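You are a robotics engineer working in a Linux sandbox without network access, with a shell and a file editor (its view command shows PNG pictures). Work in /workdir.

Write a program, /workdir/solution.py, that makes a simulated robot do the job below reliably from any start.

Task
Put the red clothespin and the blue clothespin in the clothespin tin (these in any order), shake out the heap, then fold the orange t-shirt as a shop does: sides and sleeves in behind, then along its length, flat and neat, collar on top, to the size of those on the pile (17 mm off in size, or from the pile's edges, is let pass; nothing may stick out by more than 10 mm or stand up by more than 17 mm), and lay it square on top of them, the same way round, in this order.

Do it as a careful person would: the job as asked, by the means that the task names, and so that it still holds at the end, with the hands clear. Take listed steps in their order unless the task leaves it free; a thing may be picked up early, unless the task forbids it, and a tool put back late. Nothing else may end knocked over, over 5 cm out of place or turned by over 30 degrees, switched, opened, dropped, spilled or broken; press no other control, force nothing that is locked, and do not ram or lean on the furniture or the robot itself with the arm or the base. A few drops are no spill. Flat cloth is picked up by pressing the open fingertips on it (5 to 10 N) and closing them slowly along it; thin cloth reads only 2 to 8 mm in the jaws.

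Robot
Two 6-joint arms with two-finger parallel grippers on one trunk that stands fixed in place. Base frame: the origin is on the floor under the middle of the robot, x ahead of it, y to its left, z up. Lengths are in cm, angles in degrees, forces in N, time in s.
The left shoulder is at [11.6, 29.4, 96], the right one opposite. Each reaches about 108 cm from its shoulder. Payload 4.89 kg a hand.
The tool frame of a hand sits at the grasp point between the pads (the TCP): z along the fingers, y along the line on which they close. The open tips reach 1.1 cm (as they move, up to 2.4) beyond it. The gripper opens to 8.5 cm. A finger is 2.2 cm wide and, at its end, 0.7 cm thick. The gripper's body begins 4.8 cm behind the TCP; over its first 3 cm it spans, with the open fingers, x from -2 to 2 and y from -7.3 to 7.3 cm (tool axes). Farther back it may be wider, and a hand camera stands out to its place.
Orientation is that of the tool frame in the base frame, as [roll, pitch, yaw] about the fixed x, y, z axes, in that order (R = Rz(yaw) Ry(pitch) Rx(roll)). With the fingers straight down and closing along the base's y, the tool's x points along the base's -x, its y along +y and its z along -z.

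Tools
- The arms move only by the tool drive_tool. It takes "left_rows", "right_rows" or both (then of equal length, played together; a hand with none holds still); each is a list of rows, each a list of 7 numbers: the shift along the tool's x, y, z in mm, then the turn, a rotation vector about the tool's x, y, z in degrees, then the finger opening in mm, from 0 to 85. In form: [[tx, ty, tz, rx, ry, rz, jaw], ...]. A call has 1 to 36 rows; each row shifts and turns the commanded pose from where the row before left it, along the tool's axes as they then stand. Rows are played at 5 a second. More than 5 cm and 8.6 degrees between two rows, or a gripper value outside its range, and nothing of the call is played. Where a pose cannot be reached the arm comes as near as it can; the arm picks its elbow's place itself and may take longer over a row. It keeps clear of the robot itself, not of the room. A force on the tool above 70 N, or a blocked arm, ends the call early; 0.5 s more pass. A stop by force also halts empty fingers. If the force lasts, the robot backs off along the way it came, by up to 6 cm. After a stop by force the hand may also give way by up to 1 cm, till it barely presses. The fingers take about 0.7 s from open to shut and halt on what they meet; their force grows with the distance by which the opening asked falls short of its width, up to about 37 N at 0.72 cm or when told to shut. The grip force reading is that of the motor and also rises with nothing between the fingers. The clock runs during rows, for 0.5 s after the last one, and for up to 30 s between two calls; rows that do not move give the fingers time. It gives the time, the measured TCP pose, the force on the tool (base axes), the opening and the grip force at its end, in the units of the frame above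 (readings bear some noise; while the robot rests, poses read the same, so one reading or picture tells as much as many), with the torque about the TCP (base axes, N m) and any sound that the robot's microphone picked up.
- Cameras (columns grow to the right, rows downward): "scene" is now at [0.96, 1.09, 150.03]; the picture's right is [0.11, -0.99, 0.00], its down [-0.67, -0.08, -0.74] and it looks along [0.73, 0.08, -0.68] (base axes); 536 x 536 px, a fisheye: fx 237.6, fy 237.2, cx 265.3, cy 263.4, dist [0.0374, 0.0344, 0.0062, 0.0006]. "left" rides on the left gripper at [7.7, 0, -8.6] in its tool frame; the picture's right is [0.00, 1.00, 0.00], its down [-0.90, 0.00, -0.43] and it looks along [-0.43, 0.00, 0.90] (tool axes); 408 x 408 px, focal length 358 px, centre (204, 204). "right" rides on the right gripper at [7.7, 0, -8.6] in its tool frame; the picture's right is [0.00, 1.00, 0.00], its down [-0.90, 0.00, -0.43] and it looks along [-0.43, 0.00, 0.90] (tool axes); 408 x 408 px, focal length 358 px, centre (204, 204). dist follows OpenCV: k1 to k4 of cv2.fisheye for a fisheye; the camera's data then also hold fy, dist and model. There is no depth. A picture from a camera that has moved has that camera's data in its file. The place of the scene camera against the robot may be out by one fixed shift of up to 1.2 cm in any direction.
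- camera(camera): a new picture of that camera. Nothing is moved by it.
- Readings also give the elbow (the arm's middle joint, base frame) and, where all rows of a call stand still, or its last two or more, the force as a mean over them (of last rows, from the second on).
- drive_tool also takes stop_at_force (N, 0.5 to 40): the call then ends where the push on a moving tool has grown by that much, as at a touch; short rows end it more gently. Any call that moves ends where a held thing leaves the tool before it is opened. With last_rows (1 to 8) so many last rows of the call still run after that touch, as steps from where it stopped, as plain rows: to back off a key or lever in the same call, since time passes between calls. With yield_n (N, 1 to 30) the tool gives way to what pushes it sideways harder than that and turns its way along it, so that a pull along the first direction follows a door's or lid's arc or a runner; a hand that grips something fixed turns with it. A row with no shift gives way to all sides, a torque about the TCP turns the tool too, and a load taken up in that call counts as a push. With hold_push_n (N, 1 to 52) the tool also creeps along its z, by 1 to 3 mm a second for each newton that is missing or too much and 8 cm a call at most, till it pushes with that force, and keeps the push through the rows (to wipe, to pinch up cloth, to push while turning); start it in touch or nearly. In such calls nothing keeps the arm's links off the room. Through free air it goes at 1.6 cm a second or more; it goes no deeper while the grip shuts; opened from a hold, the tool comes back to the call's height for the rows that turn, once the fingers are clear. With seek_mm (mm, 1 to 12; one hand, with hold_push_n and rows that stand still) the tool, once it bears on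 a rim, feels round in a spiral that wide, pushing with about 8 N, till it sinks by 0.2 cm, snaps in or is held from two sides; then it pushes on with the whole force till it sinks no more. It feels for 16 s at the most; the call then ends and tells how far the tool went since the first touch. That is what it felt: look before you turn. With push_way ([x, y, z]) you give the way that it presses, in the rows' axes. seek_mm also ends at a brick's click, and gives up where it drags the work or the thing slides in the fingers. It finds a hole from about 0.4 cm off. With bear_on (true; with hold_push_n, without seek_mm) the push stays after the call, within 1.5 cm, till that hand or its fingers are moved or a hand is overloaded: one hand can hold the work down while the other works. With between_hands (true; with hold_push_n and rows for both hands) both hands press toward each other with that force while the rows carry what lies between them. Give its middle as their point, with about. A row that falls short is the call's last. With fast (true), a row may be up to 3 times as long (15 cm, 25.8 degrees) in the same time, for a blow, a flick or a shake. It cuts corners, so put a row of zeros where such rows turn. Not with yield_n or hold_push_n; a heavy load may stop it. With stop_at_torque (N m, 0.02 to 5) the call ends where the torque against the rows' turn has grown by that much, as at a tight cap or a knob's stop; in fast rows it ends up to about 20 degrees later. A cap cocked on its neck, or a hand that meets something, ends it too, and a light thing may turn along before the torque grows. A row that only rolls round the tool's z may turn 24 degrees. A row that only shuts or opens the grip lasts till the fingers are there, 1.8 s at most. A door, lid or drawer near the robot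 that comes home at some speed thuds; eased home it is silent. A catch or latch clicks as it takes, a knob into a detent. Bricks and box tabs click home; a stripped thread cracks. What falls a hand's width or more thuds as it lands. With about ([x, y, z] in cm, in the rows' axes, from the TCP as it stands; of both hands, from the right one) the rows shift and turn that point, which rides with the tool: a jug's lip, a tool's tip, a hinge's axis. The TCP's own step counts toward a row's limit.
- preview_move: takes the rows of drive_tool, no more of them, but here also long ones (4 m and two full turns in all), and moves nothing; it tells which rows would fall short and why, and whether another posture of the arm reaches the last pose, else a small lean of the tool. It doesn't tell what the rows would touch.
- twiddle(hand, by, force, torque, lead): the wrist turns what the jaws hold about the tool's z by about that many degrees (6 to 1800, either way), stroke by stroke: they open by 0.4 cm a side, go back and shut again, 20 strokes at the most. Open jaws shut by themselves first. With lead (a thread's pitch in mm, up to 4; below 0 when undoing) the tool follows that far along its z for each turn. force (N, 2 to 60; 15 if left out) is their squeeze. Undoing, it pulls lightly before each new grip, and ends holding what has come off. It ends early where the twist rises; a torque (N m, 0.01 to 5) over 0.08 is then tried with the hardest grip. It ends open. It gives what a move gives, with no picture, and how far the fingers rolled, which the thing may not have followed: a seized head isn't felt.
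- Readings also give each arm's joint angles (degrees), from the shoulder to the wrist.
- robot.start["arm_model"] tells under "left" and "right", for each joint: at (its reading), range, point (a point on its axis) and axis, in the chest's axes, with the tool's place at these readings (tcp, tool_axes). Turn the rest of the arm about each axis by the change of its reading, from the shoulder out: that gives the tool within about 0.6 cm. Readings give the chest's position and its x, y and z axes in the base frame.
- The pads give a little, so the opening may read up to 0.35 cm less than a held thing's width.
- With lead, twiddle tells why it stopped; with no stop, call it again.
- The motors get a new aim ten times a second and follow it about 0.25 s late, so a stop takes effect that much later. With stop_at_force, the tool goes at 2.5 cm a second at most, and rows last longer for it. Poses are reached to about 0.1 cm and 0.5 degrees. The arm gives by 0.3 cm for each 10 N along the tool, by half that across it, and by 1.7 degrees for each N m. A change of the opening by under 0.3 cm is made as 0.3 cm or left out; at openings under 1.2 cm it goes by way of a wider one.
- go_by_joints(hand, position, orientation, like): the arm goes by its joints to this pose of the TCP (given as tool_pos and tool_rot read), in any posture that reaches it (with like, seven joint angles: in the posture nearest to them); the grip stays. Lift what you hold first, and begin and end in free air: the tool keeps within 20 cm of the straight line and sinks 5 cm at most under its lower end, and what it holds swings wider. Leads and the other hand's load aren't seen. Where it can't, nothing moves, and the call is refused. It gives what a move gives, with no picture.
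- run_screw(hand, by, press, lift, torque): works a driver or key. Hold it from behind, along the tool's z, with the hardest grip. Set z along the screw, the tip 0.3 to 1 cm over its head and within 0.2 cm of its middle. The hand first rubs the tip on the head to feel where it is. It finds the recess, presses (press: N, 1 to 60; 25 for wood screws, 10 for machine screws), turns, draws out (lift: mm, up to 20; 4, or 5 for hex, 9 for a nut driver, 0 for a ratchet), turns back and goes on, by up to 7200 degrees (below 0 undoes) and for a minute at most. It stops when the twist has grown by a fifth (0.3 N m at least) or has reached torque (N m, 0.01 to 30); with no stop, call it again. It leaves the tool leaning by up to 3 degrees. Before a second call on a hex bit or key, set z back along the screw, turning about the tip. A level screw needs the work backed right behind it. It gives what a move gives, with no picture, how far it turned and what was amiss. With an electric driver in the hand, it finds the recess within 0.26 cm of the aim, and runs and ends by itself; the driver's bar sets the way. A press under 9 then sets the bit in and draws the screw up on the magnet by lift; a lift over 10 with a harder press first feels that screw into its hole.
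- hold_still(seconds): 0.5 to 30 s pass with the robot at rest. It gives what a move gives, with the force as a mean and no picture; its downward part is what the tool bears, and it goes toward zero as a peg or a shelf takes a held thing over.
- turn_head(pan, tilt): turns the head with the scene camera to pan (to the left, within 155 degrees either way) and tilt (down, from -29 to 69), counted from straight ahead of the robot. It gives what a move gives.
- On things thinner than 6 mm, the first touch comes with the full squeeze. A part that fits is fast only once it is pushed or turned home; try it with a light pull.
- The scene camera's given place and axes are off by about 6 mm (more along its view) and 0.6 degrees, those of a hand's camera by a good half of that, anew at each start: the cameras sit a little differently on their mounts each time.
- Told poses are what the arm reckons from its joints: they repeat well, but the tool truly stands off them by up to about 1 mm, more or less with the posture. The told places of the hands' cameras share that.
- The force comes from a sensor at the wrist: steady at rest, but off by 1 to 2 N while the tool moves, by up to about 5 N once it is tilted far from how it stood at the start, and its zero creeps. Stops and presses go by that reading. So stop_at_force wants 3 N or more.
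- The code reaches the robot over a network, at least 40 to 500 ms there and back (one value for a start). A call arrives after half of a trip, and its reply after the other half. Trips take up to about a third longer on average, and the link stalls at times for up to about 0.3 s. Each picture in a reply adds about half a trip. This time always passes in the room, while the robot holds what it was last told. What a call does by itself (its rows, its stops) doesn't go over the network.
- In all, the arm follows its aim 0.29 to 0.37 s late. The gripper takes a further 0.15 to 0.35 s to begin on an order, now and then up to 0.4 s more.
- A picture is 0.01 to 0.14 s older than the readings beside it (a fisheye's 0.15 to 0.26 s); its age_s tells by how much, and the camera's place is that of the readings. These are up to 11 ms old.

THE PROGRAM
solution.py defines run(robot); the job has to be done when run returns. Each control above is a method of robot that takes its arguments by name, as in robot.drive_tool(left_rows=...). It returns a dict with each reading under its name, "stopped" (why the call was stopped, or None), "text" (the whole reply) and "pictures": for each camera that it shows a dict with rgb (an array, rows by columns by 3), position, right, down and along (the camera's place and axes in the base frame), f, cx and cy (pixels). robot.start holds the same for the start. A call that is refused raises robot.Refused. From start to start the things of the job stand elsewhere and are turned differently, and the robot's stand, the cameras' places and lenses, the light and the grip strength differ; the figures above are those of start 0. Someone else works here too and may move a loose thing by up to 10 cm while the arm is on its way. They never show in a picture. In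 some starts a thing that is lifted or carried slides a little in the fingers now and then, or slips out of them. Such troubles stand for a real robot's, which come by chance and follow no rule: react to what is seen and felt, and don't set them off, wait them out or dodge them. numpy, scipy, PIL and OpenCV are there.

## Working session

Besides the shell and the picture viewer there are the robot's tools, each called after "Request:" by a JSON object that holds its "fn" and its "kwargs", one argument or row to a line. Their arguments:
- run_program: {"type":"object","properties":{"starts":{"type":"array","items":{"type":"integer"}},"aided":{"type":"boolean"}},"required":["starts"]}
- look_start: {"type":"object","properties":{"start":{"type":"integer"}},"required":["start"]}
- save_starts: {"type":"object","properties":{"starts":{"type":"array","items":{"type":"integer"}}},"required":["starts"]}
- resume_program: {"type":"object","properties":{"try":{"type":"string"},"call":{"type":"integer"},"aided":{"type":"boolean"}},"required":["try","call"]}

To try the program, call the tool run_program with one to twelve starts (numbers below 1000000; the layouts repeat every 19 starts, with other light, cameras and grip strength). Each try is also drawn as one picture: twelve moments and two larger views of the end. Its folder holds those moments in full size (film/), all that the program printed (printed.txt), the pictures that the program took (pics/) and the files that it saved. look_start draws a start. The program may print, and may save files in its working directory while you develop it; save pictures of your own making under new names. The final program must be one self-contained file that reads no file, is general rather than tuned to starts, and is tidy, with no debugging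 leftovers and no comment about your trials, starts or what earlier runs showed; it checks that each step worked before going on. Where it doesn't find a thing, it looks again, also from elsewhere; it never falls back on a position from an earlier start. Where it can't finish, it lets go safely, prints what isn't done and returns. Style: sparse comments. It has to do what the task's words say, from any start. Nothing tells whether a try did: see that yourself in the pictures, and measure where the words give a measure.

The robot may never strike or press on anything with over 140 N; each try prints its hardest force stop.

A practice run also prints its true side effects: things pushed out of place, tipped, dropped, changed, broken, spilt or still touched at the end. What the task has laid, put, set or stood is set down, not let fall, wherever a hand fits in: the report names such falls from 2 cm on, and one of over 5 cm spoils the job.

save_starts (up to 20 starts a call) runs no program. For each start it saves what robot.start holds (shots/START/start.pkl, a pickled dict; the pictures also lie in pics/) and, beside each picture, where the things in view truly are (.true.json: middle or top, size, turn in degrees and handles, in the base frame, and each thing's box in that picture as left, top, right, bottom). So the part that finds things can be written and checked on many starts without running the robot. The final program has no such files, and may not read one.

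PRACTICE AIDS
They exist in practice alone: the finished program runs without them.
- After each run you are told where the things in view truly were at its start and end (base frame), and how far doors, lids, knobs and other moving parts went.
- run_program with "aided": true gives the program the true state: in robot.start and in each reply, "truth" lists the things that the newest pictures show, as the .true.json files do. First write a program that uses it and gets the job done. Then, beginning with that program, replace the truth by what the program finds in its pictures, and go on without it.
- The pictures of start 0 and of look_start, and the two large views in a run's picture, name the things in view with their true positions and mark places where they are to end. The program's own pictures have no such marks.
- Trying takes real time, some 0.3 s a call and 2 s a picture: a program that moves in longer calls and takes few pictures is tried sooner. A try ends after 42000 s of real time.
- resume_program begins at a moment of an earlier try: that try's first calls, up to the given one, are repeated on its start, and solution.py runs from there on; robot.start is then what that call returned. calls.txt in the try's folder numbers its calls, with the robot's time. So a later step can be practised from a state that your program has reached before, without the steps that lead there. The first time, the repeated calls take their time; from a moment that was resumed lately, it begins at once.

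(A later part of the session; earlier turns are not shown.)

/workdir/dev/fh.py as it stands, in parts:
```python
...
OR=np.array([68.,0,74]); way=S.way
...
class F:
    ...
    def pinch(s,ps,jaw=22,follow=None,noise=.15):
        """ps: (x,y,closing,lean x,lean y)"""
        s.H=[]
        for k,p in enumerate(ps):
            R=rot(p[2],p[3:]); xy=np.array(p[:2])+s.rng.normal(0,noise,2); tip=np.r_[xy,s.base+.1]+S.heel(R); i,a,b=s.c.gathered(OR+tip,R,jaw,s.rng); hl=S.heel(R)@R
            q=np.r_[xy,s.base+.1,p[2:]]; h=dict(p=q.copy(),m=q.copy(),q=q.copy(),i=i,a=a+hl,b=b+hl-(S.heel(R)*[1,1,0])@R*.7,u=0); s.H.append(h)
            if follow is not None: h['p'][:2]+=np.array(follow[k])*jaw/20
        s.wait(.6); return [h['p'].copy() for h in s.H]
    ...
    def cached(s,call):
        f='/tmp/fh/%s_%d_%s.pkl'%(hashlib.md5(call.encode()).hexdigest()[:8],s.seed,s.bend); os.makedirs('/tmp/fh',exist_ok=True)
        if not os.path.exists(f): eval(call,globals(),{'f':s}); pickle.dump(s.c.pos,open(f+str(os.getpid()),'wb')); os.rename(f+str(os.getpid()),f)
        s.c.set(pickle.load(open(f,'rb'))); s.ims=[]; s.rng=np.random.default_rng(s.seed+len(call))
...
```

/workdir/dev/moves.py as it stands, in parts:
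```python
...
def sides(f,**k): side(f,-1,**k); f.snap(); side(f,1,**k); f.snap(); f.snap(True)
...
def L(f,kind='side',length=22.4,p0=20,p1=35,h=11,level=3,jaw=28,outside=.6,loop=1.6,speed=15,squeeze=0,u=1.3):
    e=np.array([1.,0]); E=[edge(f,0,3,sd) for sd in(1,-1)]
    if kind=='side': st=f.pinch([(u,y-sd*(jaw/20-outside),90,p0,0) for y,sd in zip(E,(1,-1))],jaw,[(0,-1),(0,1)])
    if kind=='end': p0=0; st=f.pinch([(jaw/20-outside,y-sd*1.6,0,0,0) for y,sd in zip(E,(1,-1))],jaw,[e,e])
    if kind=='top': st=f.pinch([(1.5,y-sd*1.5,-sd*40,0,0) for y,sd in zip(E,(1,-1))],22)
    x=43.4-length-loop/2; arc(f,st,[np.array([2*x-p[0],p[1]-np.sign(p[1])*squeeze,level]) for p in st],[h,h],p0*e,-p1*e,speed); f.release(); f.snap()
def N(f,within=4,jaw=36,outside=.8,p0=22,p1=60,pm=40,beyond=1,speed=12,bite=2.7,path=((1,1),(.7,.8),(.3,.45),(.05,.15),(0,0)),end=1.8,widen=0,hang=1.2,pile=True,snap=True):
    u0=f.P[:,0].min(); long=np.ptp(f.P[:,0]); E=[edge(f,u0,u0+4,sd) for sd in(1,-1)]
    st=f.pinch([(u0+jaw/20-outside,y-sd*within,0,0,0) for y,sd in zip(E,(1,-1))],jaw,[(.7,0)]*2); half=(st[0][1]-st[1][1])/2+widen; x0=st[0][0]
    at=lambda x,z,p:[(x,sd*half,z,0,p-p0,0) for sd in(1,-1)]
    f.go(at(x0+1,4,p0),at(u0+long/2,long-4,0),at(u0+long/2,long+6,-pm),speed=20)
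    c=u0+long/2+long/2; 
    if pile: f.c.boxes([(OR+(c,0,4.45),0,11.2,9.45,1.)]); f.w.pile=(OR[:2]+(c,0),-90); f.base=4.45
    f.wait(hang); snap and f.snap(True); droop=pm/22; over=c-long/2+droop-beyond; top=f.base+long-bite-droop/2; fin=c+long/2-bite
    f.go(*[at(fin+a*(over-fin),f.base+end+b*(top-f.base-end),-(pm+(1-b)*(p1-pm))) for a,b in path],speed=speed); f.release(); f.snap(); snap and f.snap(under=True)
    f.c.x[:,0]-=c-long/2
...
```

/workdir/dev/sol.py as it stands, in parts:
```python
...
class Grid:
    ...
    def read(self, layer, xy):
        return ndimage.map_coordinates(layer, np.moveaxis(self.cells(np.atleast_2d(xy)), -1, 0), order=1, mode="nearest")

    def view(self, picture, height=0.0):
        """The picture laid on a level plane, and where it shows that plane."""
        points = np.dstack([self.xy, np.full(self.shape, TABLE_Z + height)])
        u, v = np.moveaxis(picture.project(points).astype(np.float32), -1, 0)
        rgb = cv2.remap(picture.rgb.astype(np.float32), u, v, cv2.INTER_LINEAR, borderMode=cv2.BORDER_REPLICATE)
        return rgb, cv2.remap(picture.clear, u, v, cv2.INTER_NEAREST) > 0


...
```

View /tmp/o.png

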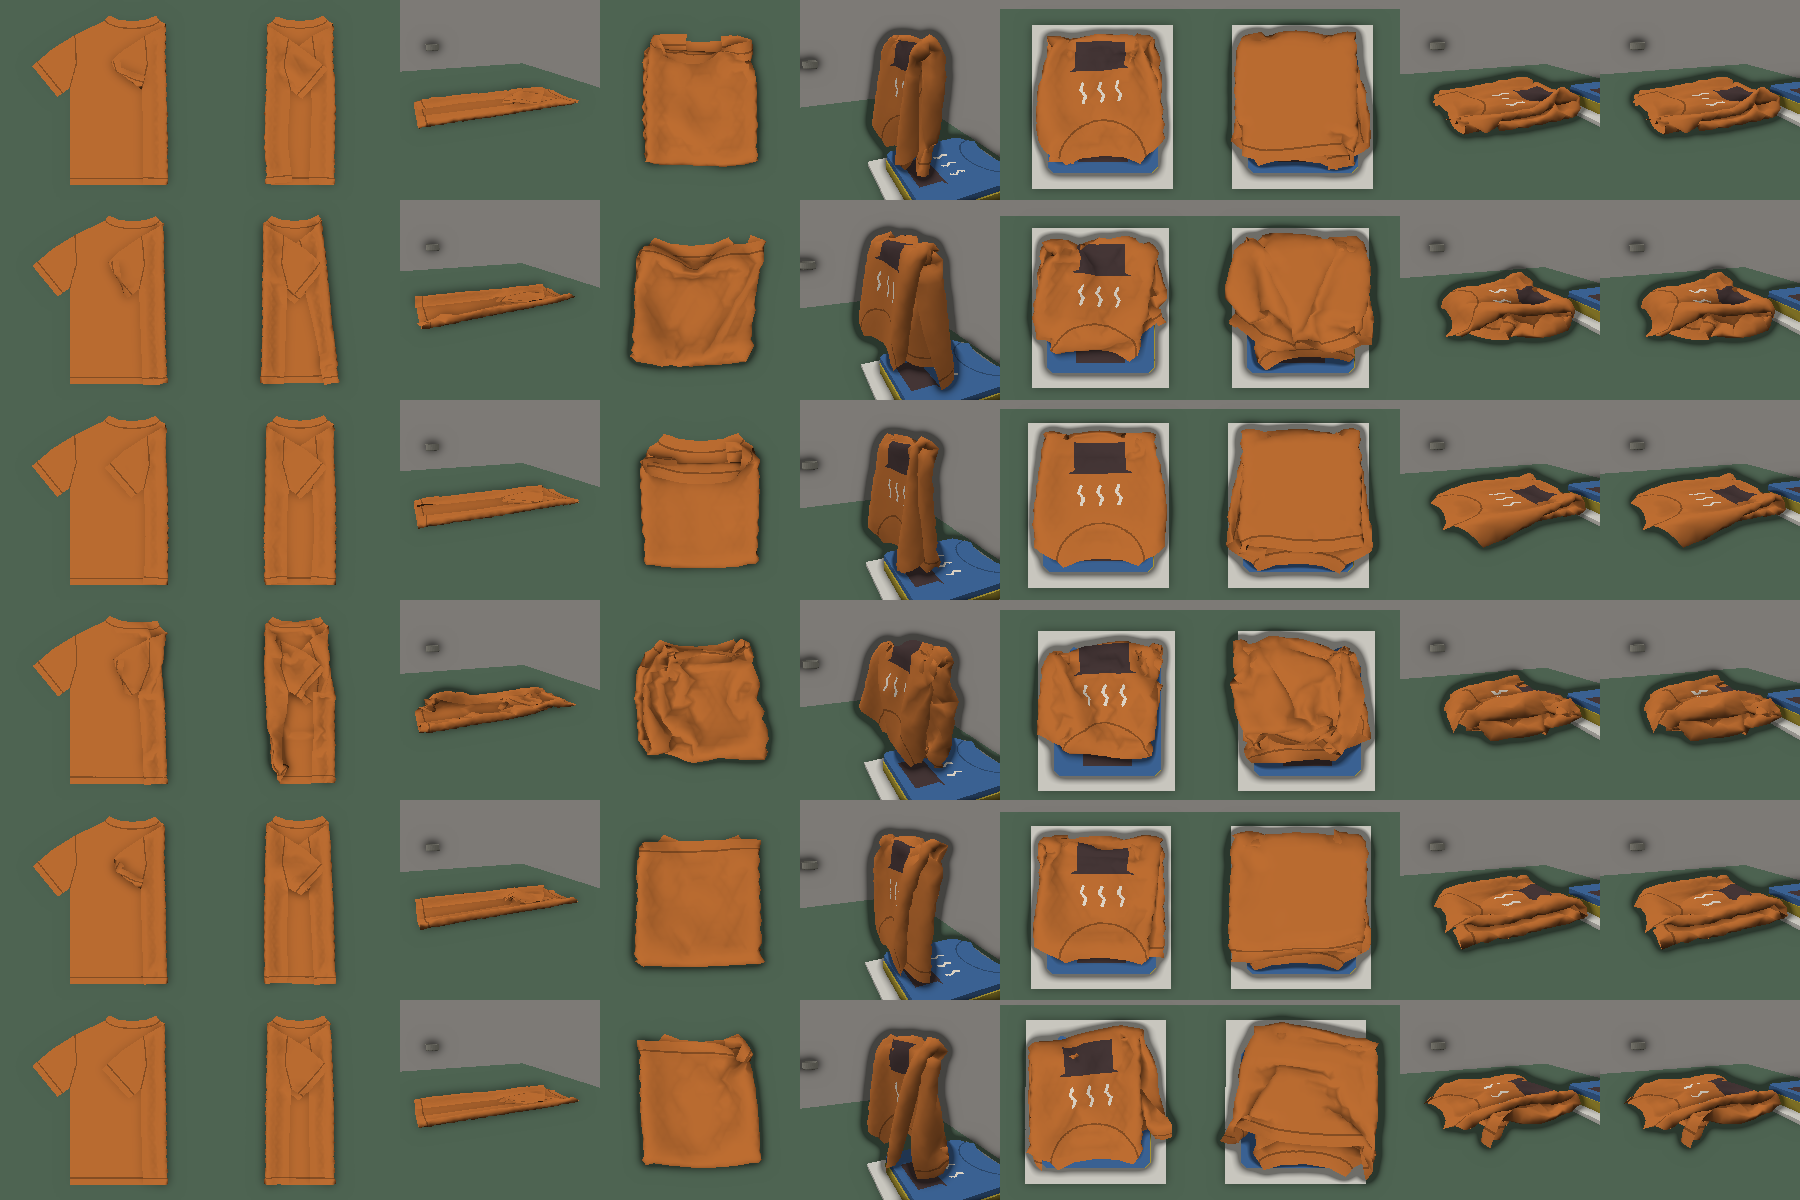

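```bash
cd /workdir/dev; sed -i 's/^KINDS=.*/KINDS=dict(p=dict(bend=.7,kc=.25),q=dict(bend=.9,kc=.12,ky=.15),r=dict(bend=1.1,kc=.08),s=dict(bend=.8,kc=.18,mu=.9))/' fh.py; cat >> moves.py <<'E'
def S0(f): f.cached("sides(f,w=(17,17))")
CASES=[(i,k) for i,k in enumerate('pqrspqrs')]
E
time python3 fh.py moves.py "S0(f),f.snap();S0(f),L(f,'end');S0(f),L(f,'side');S0(f),L(f,'end',h=7);S0(f),L(f,'end',h=16)" "CASES"
```

```text
S0(f),f.snap()
    u -0.2~0.2 v -0.4~0.1 L 43.4~0.2 W 17.6~0.2 w0 17.4~0.2 w1 16.9~0.2 w2 16.0~0.3 out 19.4~0.2 med 0.9~0.0 top 3.1~0.4 W [17.6, 17.6, 17.5, 17.4, 17.5, 17.3, 17.5, 17.9]
S0(f),L(f,'end')
    u 21.1~0.3 v -0.1~0.3 L 22.1~0.3 W 18.5~0.2 w0 18.0~0.5 w1 17.9~0.3 w2 17.9~0.4 out 1.8~0.3 med 2.4~0.3 top 4.2~0.4 W [18.2, 18.4, 18.2, 18.4, 18.6, 18.8, 18.3, 18.8]
S0(f),L(f,'side')
    u 22.6~0.3 v 0.0~0.4 L 20.9~0.4 W 18.3~0.6 w0 17.9~0.8 w1 17.5~0.5 w2 17.5~0.8 out 1.4~0.6 med 2.7~0.3 top 4.4~0.5 W [17.7, 18.1, 18.9, 17.8, 19.5, 18.5, 18.0, 17.8]
S0(f),L(f,'end',h=7)
    u 21.1~0.4 v -0.1~0.4 L 22.1~0.4 W 18.7~0.3 w0 18.2~0.5 w1 18.2~0.4 w2 18.2~0.6 out 1.7~0.4 med 2.5~0.3 top 4.2~0.7 W [18.9, 18.6, 18.9, 18.7, 18.9, 18.9, 18.1, 18.9]
S0(f),L(f,'end',h=16)
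    u 21.2~0.2 v -0.2~0.2 L 22.0~0.2 W 18.6~0.5 w0 18.1~0.5 w1 17.8~0.2 w2 17.9~0.7 out 2.1~0.5 med 2.5~0.2 top 3.9~0.4 W [18.4, 18.4, 17.9, 19.1, 18.9, 18.8, 18.0, 19.2]
real	0m50.195s
user	1m36.381s
sys	0m0.228s
```

View /tmp/o.png

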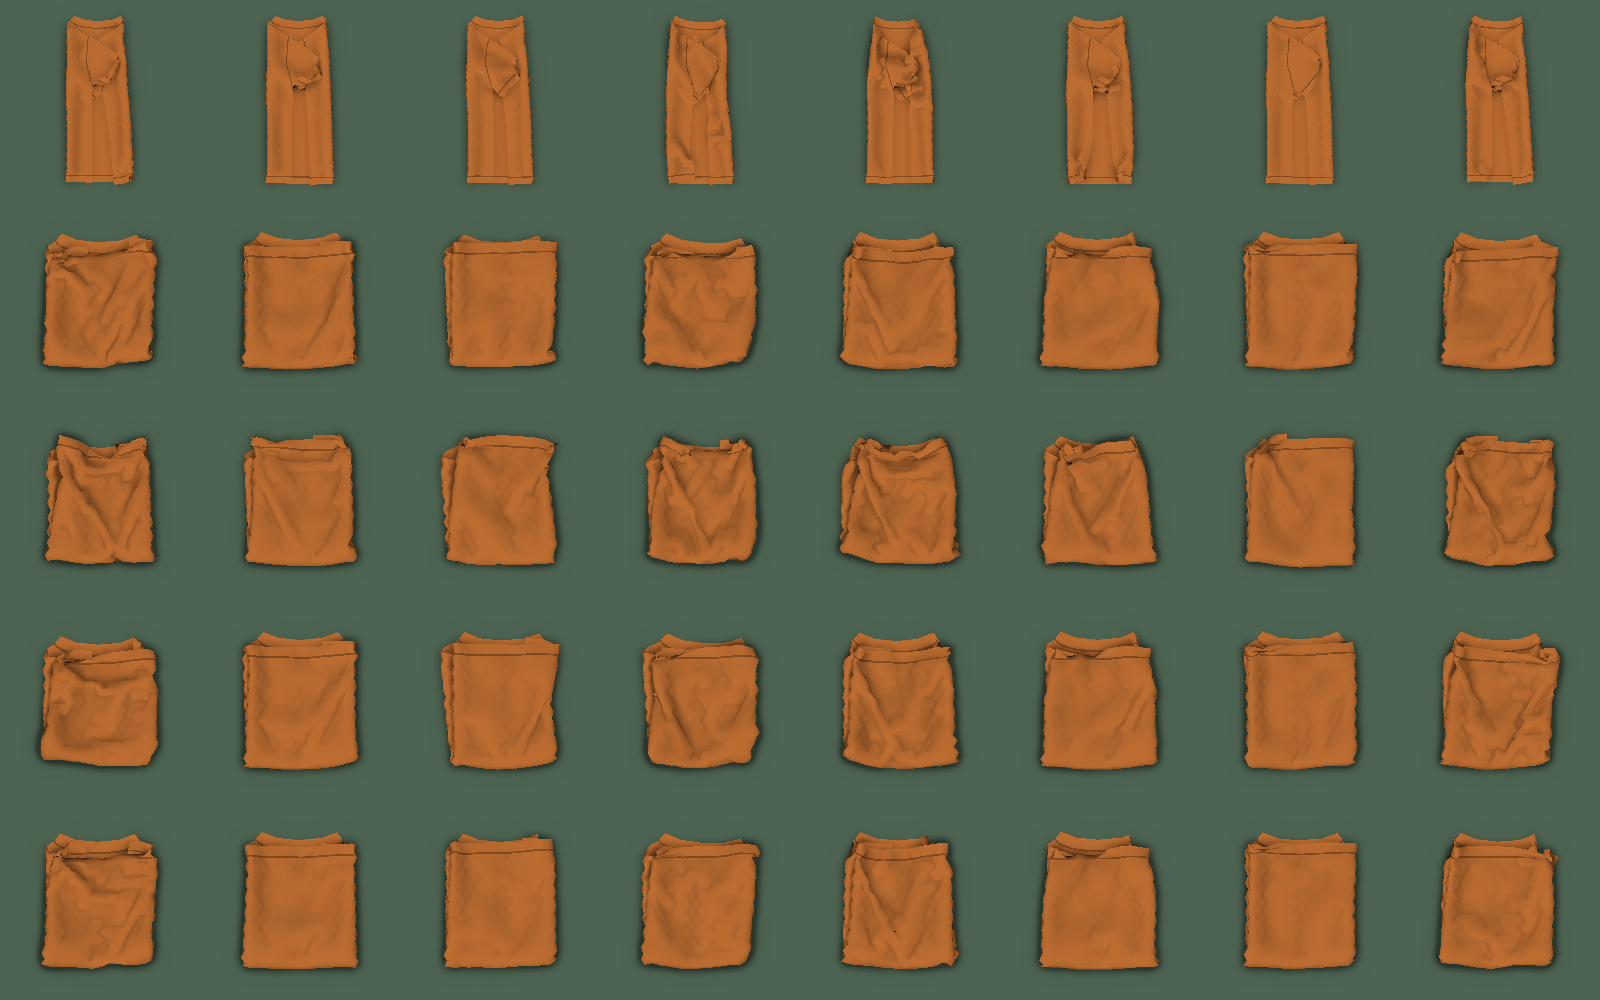

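```bash
cd /workdir/dev; cat >> moves.py <<'E'
def SS(f,**k): sides(f,**{**dict(w=(16.5,17.5)),**k}); f.ims=[]; P=f.c.pos; f.ims.append(f.w.view(P,eye=OR+(10,-8,42),at=OR+(26,0,0),size=200,f=1.25))
E
time python3 fh.py moves.py "SS(f);SS(f,k=.95,h=14);SS(f,k=.95,h=14,p1=60);SS(f,k=.95,h=14,closing=0,p0=20,p1=40);SS(f,k=.95,h=14,closing=40,cuff=(-3,-4.4));SS(f,k=.95,h=14,closing=130,cuff=(-3,-4.4));SS(f,k=.95,h=14,level=3.5,p1=50)" "CASES"
```

```text
SS(f)
    u -0.2~0.3 v -0.4~0.1 L 43.2~0.4 W 17.4~0.2 w0 17.1~0.2 w1 16.9~0.3 w2 16.3~0.3 out 19.3~0.2 med 0.9~0.0 top 2.8~0.4 W [17.9, 17.5, 17.5, 17.3, 17.4, 17.1, 17.4, 17.3]
SS(f,k=.95,h=14)
    u -0.3~0.3 v -0.4~0.2 L 43.4~0.4 W 17.0~0.4 w0 16.9~0.4 w1 16.4~0.2 w2 14.9~0.7 out 19.5~0.3 med 1.0~0.1 top 2.9~0.3 W [17.0, 17.3, 17.5, 17.0, 16.7, 16.1, 17.4, 17.1]
SS(f,k=.95,h=14,p1=60)
    u -0.5~0.4 v -0.5~0.2 L 43.7~0.4 W 17.4~0.3 w0 17.1~0.2 w1 16.4~0.2 w2 15.1~0.6 out 19.7~0.3 med 0.9~0.0 top 2.8~0.3 W [17.3, 17.1, 17.5, 17.4, 17.7, 17.0, 17.4, 17.7]
SS(f,k=.95,h=14,closing=0,p0=20,p1=40)
    u -0.4~0.5 v -0.8~0.3 L 43.0~0.7 W 15.8~1.1 w0 15.0~1.0 w1 14.4~0.6 w2 14.6~1.0 out 19.3~0.5 med 1.3~0.2 top 3.3~0.5 W [15.0, 15.1, 17.8, 15.6, 15.2, 16.3, 16.8, 14.3]
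SS(f,k=.95,h=14,closing=40,cuff=(-3,-4.4))
    u -0.5~0.6 v 0.1~0.3 L 43.3~0.7 W 15.6~0.9 w0 15.4~0.8 w1 14.9~0.5 w2 13.5~0.5 out 19.4~0.5 med 1.2~0.2 top 3.5~0.6 W [14.4, 15.6, 17.5, 15.5, 14.9, 15.6, 16.4, 15.1]
SS(f,k=.95,h=14,closing=130,cuff=(-3,-4.4))
    u -0.6~0.4 v -0.1~0.2 L 42.9~0.9 W 15.3~0.6 w0 15.2~0.6 w1 14.3~0.1 w2 12.8~0.4 out 19.5~0.3 med 1.4~0.2 top 3.9~0.7 W [15.5, 15.4, 16.5, 14.8, 14.6, 15.6, 14.8, 14.9]
SS(f,k=.95,h=14,level=3.5,p1=50)
    u -0.4~0.3 v -0.4~0.2 L 43.6~0.3 W 17.1~0.4 w0 16.9~0.4 w1 16.2~0.2 w2 15.0~0.5 out 19.6~0.3 med 0.9~0.1 top 2.9~0.3 W [16.1, 16.9, 17.1, 17.4, 17.6, 17.2, 17.2, 17.4]
real	1m27.931s
user	2m50.546s
sys	0m0.339s
```

View /tmp/o.png

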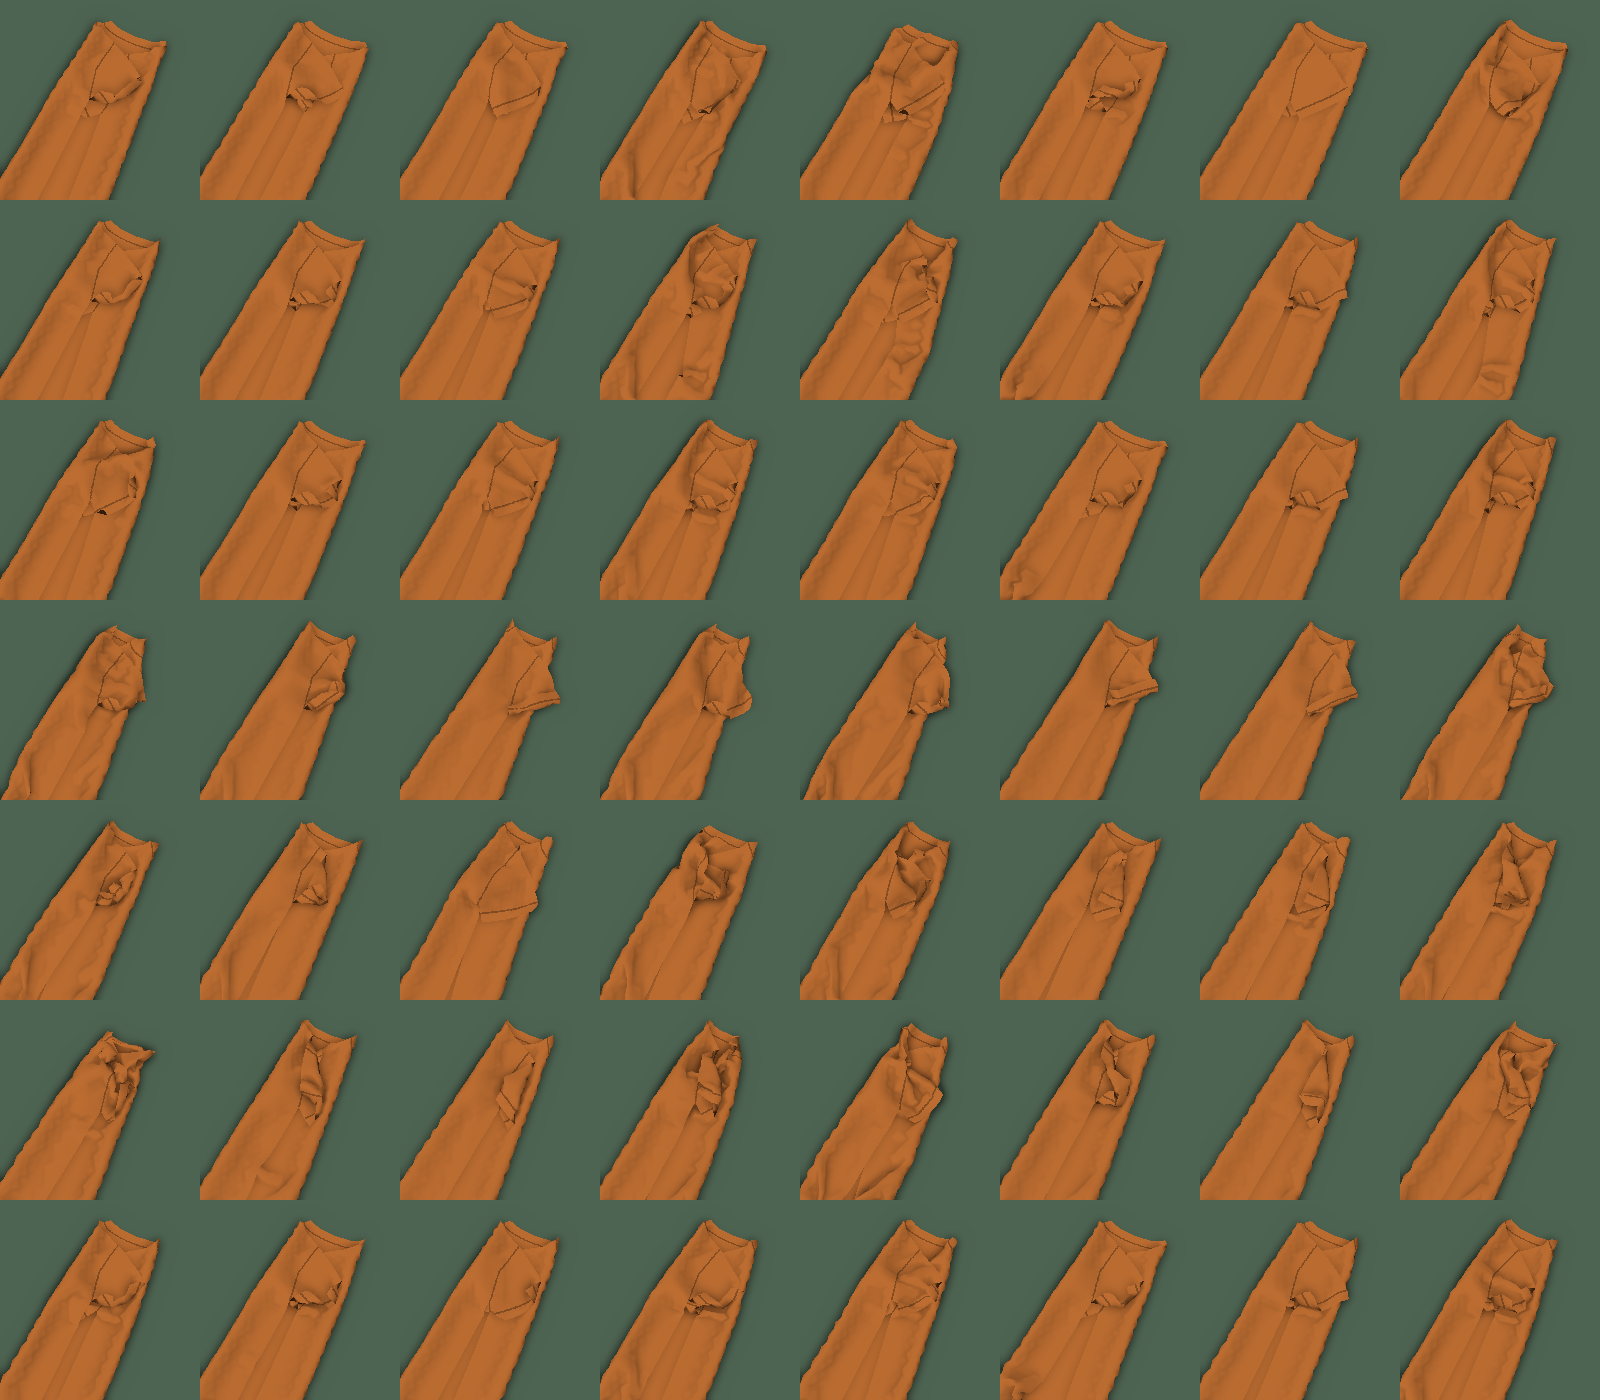

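```bash
cd /workdir/dev; cat >> moves.py <<'E'
def NN(f,w=(16.5,17.5),**k): f.cached("sides(f,w=%r),L(f,'end',h=15,length=23)"%(w,)); N(f,snap=False,**k)
E
time python3 fh.py moves.py "NN(f);NN(f,within=2);NN(f,within=5.5);NN(f,beyond=4);NN(f,jaw=50,bite=3.2);NN(f,path=((1,1),(.5,.5),(0,0)));NN(f,path=((1,1),(.9,.7),(.6,.2),(0,0)));NN(f,speed=24,pm=60)" "CASES"
```

```text
NN(f)
    u 1.4~0.3 v 0.3~0.6 L 22.2~0.7 W 19.7~1.4 w0 19.3~1.7 w1 19.1~1.0 w2 17.9~0.5 out 1.5~1.3 med 2.8~0.6 top 4.7~0.6 W [19.0, 20.3, 18.6, 22.2, 17.5, 19.6, 20.9, 19.6]
NN(f,within=2)
    u 1.6~0.3 v -0.2~0.7 L 22.3~0.7 W 21.9~0.7 w0 21.6~0.9 w1 21.0~0.8 w2 19.1~0.9 out 2.8~0.6 med 2.4~0.3 top 4.3~0.4 W [22.3, 21.8, 21.8, 21.5, 21.6, 20.5, 22.5, 22.9]
NN(f,within=5.5)
    u 1.3~0.4 v -0.3~0.6 L 22.4~0.6 W 18.7~1.3 w0 18.0~1.6 w1 18.3~1.3 w2 17.4~0.6 out 1.8~1.7 med 2.9~0.4 top 4.5~0.6 W [16.8, 18.4, 18.6, 18.0, 21.4, 18.8, 19.6, 17.9]
NN(f,beyond=4)
    u 1.5~0.3 v 0.1~0.6 L 21.9~0.5 W 19.2~1.0 w0 18.9~1.3 w1 18.6~1.0 w2 17.9~0.6 out 1.4~0.9 med 2.7~0.5 top 4.4~0.4 W [19.4, 19.9, 18.0, 20.8, 17.3, 19.1, 20.0, 19.5]
NN(f,jaw=50,bite=3.2)
    u 2.5~0.5 v 0.4~0.7 L 21.6~0.7 W 19.1~0.8 w0 18.6~1.1 w1 18.6~0.6 w2 17.9~0.6 out 1.6~0.7 med 2.8~0.4 top 4.4~0.4 W [18.8, 20.5, 19.1, 18.4, 19.8, 17.9, 19.0, 19.2]
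NN(f,path=((1,1),(.5,.5),(0,0)))
    u 1.7~0.4 v 0.1~0.5 L 21.7~0.8 W 19.6~0.9 w0 19.4~1.1 w1 19.1~0.8 w2 18.1~0.5 out 1.5~1.1 med 2.8~0.5 top 4.5~0.7 W [19.5, 20.1, 19.0, 20.9, 18.5, 19.9, 20.8, 18.5]
NN(f,path=((1,1),(.9,.7),(.6,.2),(0,0)))
    u 1.4~0.9 v -0.1~0.5 L 21.4~1.1 W 19.5~1.1 w0 19.0~1.4 w1 19.1~0.9 w2 17.8~0.5 out 1.6~1.2 med 3.0~0.6 top 4.7~0.7 W [19.3, 18.9, 18.8, 22.1, 18.3, 20.1, 20.1, 18.5]
NN(f,speed=24,pm=60)
    u 1.6~0.6 v 0.2~0.6 L 21.9~0.6 W 19.4~1.4 w0 19.2~1.5 w1 18.9~1.0 w2 18.0~0.5 out 1.6~1.3 med 2.6~0.4 top 4.5~0.5 W [18.9, 19.9, 18.8, 19.6, 18.2, 19.6, 22.6, 17.9]
real	2m29.267s
user	4m52.241s
sys	0m0.226s
```

View /tmp/o.png

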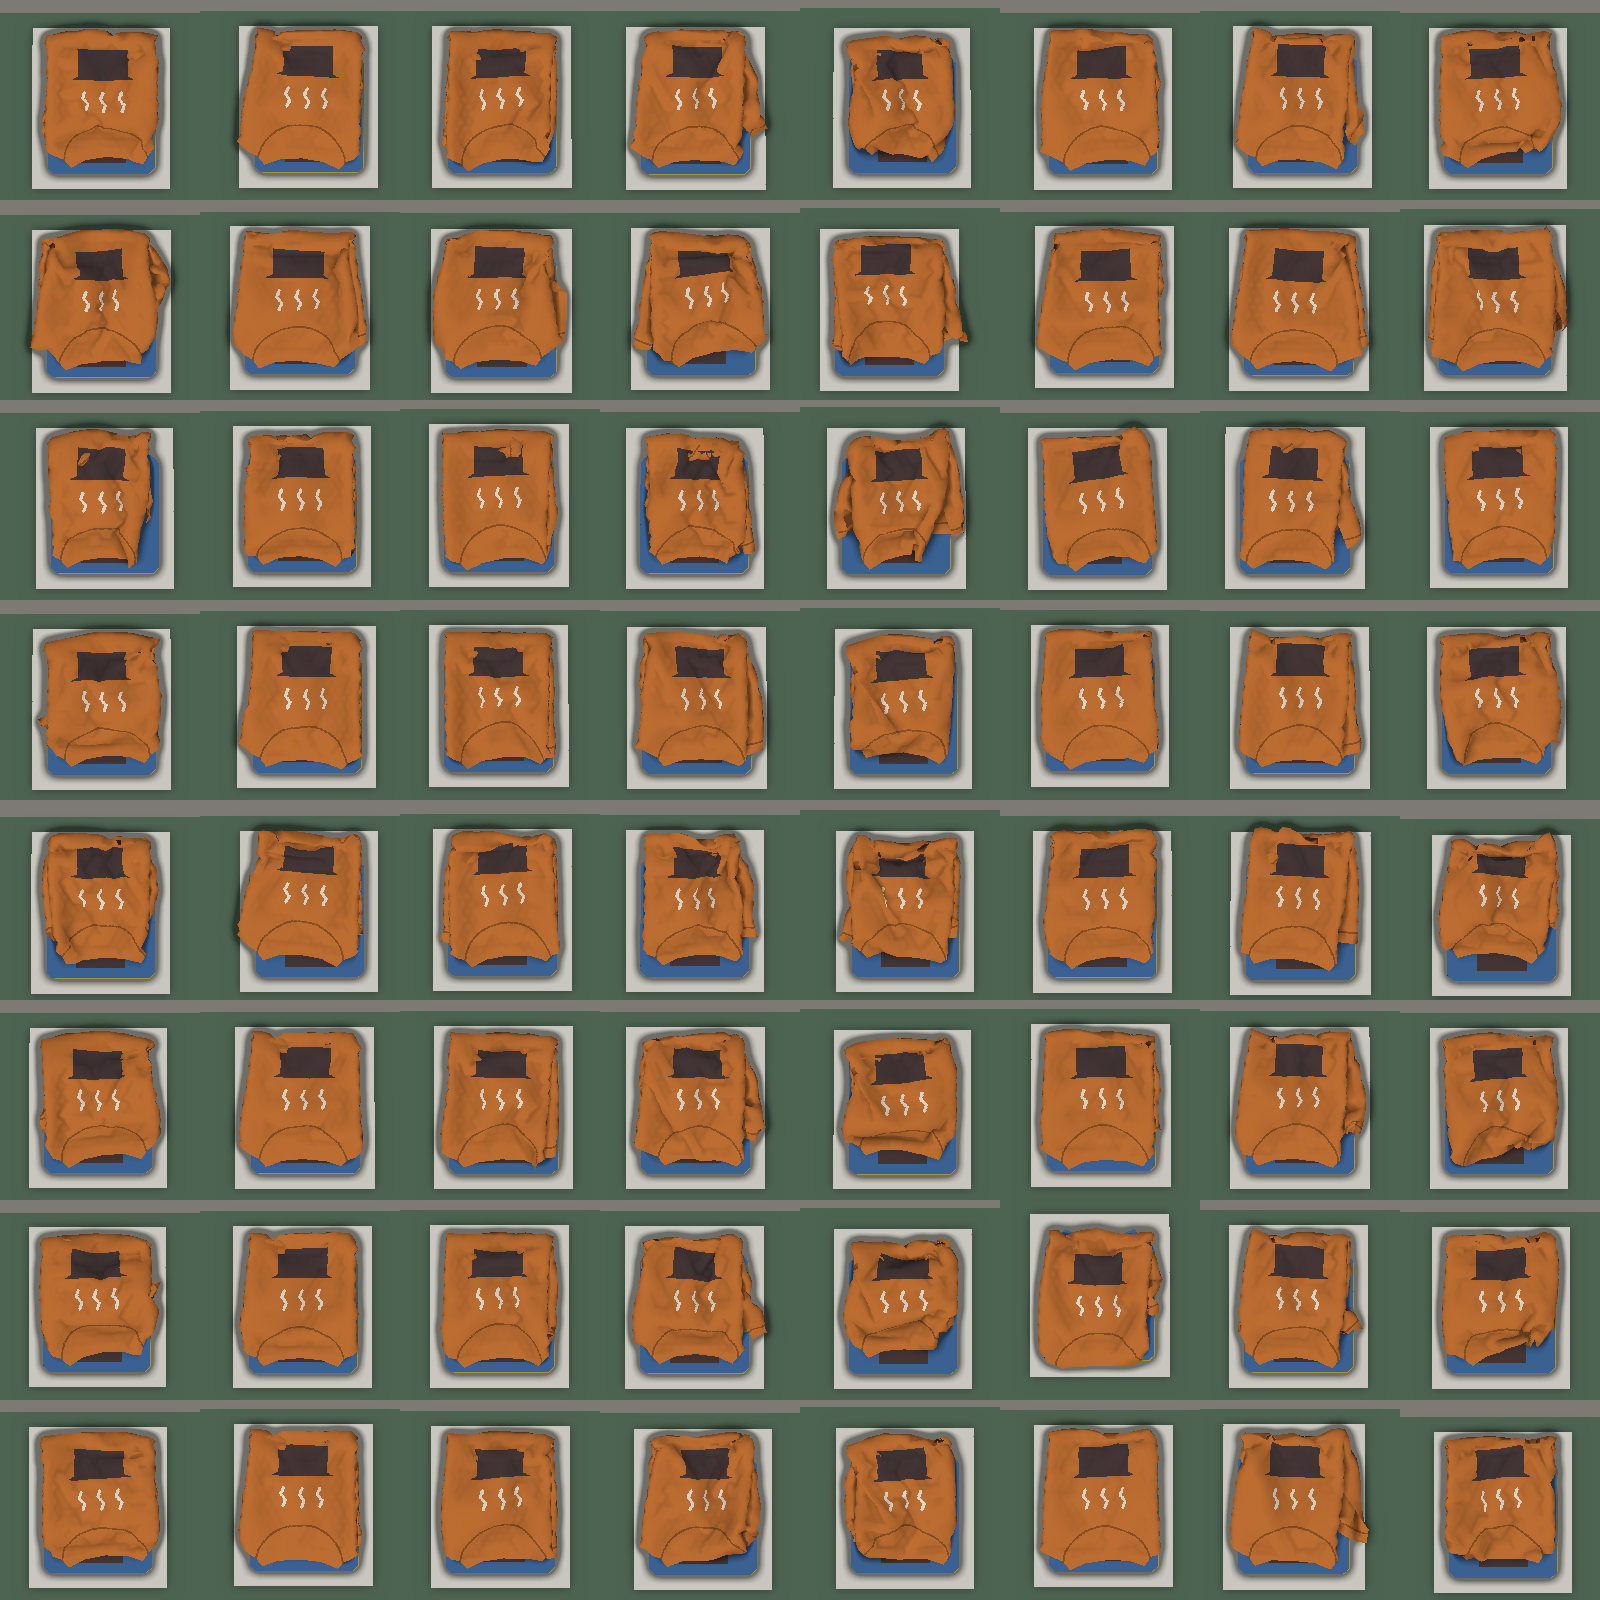

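```bash
cd /workdir/dev; python3 - <<'E'
s=open('moves.py').read()
s=s.replace("pile=True,snap=True):","pile=True,snap=True,curl=0,roll=0,one=False):")
s=s.replace("    st=f.pinch([(u0+jaw/20-outside,y-sd*within,0,0,0) for y,sd in zip(E,(1,-1))],jaw,[(.7,0)]*2); half=(st[0][1]-st[1][1])/2+widen; x0=st[0][0]\n    at=lambda x,z,p:[(x,sd*half,z,0,p-p0,0) for sd in(1,-1)]",
"""    SD=(0,) if one else (1,-1); E=[np.mean(E)] if one else E
    st=f.pinch([(u0+jaw/20-outside,y-sd*within,0,0,0) for y,sd in zip(E,SD)],jaw,[(.7,0)]*2); half=(st[0][1]-st[-1][1])/2+widen; x0=st[0][0]
    at=lambda x,z,p:[(x,sd*half,z,-sd*curl*np.clip((z-8)/8,0,1),p-p0,-sd*roll*np.clip((z-8)/8,0,1)) for sd in SD]""")
s=s.replace("def NN(f,w=(16.5,17.5),**k)","def NN(f,w=(16.5,17.5),beyond=3,**k)").replace("N(f,snap=False,**k)","N(f,snap=False,beyond=beyond,**{**dict(pm=55,speed=16,hang=.6),**k})")
open('moves.py','w').write(s)
E
time python3 fh.py moves.py "NN(f,one=True);NN(f,w=(14,17),one=True);NN(f,w=(14,18),within=5.5);NN(f,w=(14,18),within=4);NN(f,within=4.5,curl=20);NN(f,within=4.5,curl=-20);NN(f,within=4.5,roll=18);NN(f,within=3,widen=.7)" "CASES"
```

```text
NN(f,one=True)
    u 0.7~1.1 v -0.1~0.9 L 21.3~0.7 W 17.6~1.3 w0 16.1~1.7 w1 16.9~1.3 w2 16.2~0.8 out 2.4~1.5 med 3.6~0.4 top 5.8~1.0 W [15.4, 18.1, 17.5, 16.9, 18.1, 20.1, 16.7, 18.3]
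NN(f,w=(14,17),one=True)
    u 1.7~0.8 v -0.2~0.5 L 21.1~0.8 W 15.9~0.8 w0 14.9~1.3 w1 15.3~0.9 w2 15.3~0.7 out 1.6~1.3 med 3.6~0.4 top 5.3~0.7 W [14.7, 16.5, 16.0, 14.7, 16.7, 16.1, 15.6, 16.7]
NN(f,w=(14,18),within=5.5)
    u 1.7~0.4 v 0.3~0.9 L 21.6~0.3 W 18.6~0.6 w0 18.2~0.8 w1 17.9~0.6 w2 16.6~0.8 out 1.6~1.0 med 2.9~0.6 top 4.8~0.8 W [18.7, 18.7, 19.1, 17.4, 18.9, 18.3, 18.2, 19.4]
NN(f,w=(14,18),within=4)
    u 1.4~0.6 v 0.2~0.8 L 22.0~0.5 W 19.3~0.6 w0 19.2~0.8 w1 18.5~0.5 w2 17.3~0.5 out 1.3~0.8 med 2.6~0.5 top 4.4~0.5 W [18.9, 19.8, 20.5, 18.7, 18.4, 19.2, 19.8, 19.1]
NN(f,within=4.5,curl=20)
    u 1.4~0.5 v 0.1~0.7 L 21.9~0.7 W 19.2~1.5 w0 18.7~1.7 w1 18.5~1.2 w2 17.9~0.6 out 1.9~1.5 med 2.6~0.4 top 4.6~0.7 W [17.1, 19.4, 21.5, 17.4, 18.9, 20.0, 21.0, 18.4]
NN(f,within=4.5,curl=-20)
    u 1.4~0.9 v -0.1~0.8 L 21.8~0.9 W 21.1~1.5 w0 20.6~1.6 w1 20.5~1.5 w2 18.7~0.9 out 2.6~1.5 med 2.4~0.5 top 4.6~0.8 W [18.4, 21.1, 22.3, 22.4, 19.8, 20.4, 21.3, 23.4]
NN(f,within=4.5,roll=18)
    u 1.4~0.4 v -0.3~0.4 L 21.9~0.6 W 19.3~1.3 w0 18.8~1.6 w1 18.8~1.2 w2 18.2~0.6 out 1.7~1.0 med 2.5~0.5 top 4.3~0.4 W [17.8, 19.4, 21.3, 17.7, 18.1, 19.1, 20.3, 20.6]
NN(f,within=3,widen=.7)
    u 1.7~0.3 v -0.4~0.8 L 22.0~0.5 W 21.2~0.9 w0 20.8~1.2 w1 20.5~0.9 w2 19.3~0.6 out 2.0~0.6 med 2.3~0.3 top 4.2~0.5 W [20.1, 21.7, 22.7, 20.8, 21.1, 22.2, 19.7, 21.6]
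real	2m31.598s
user	4m56.638s
sys	0m0.344s
```

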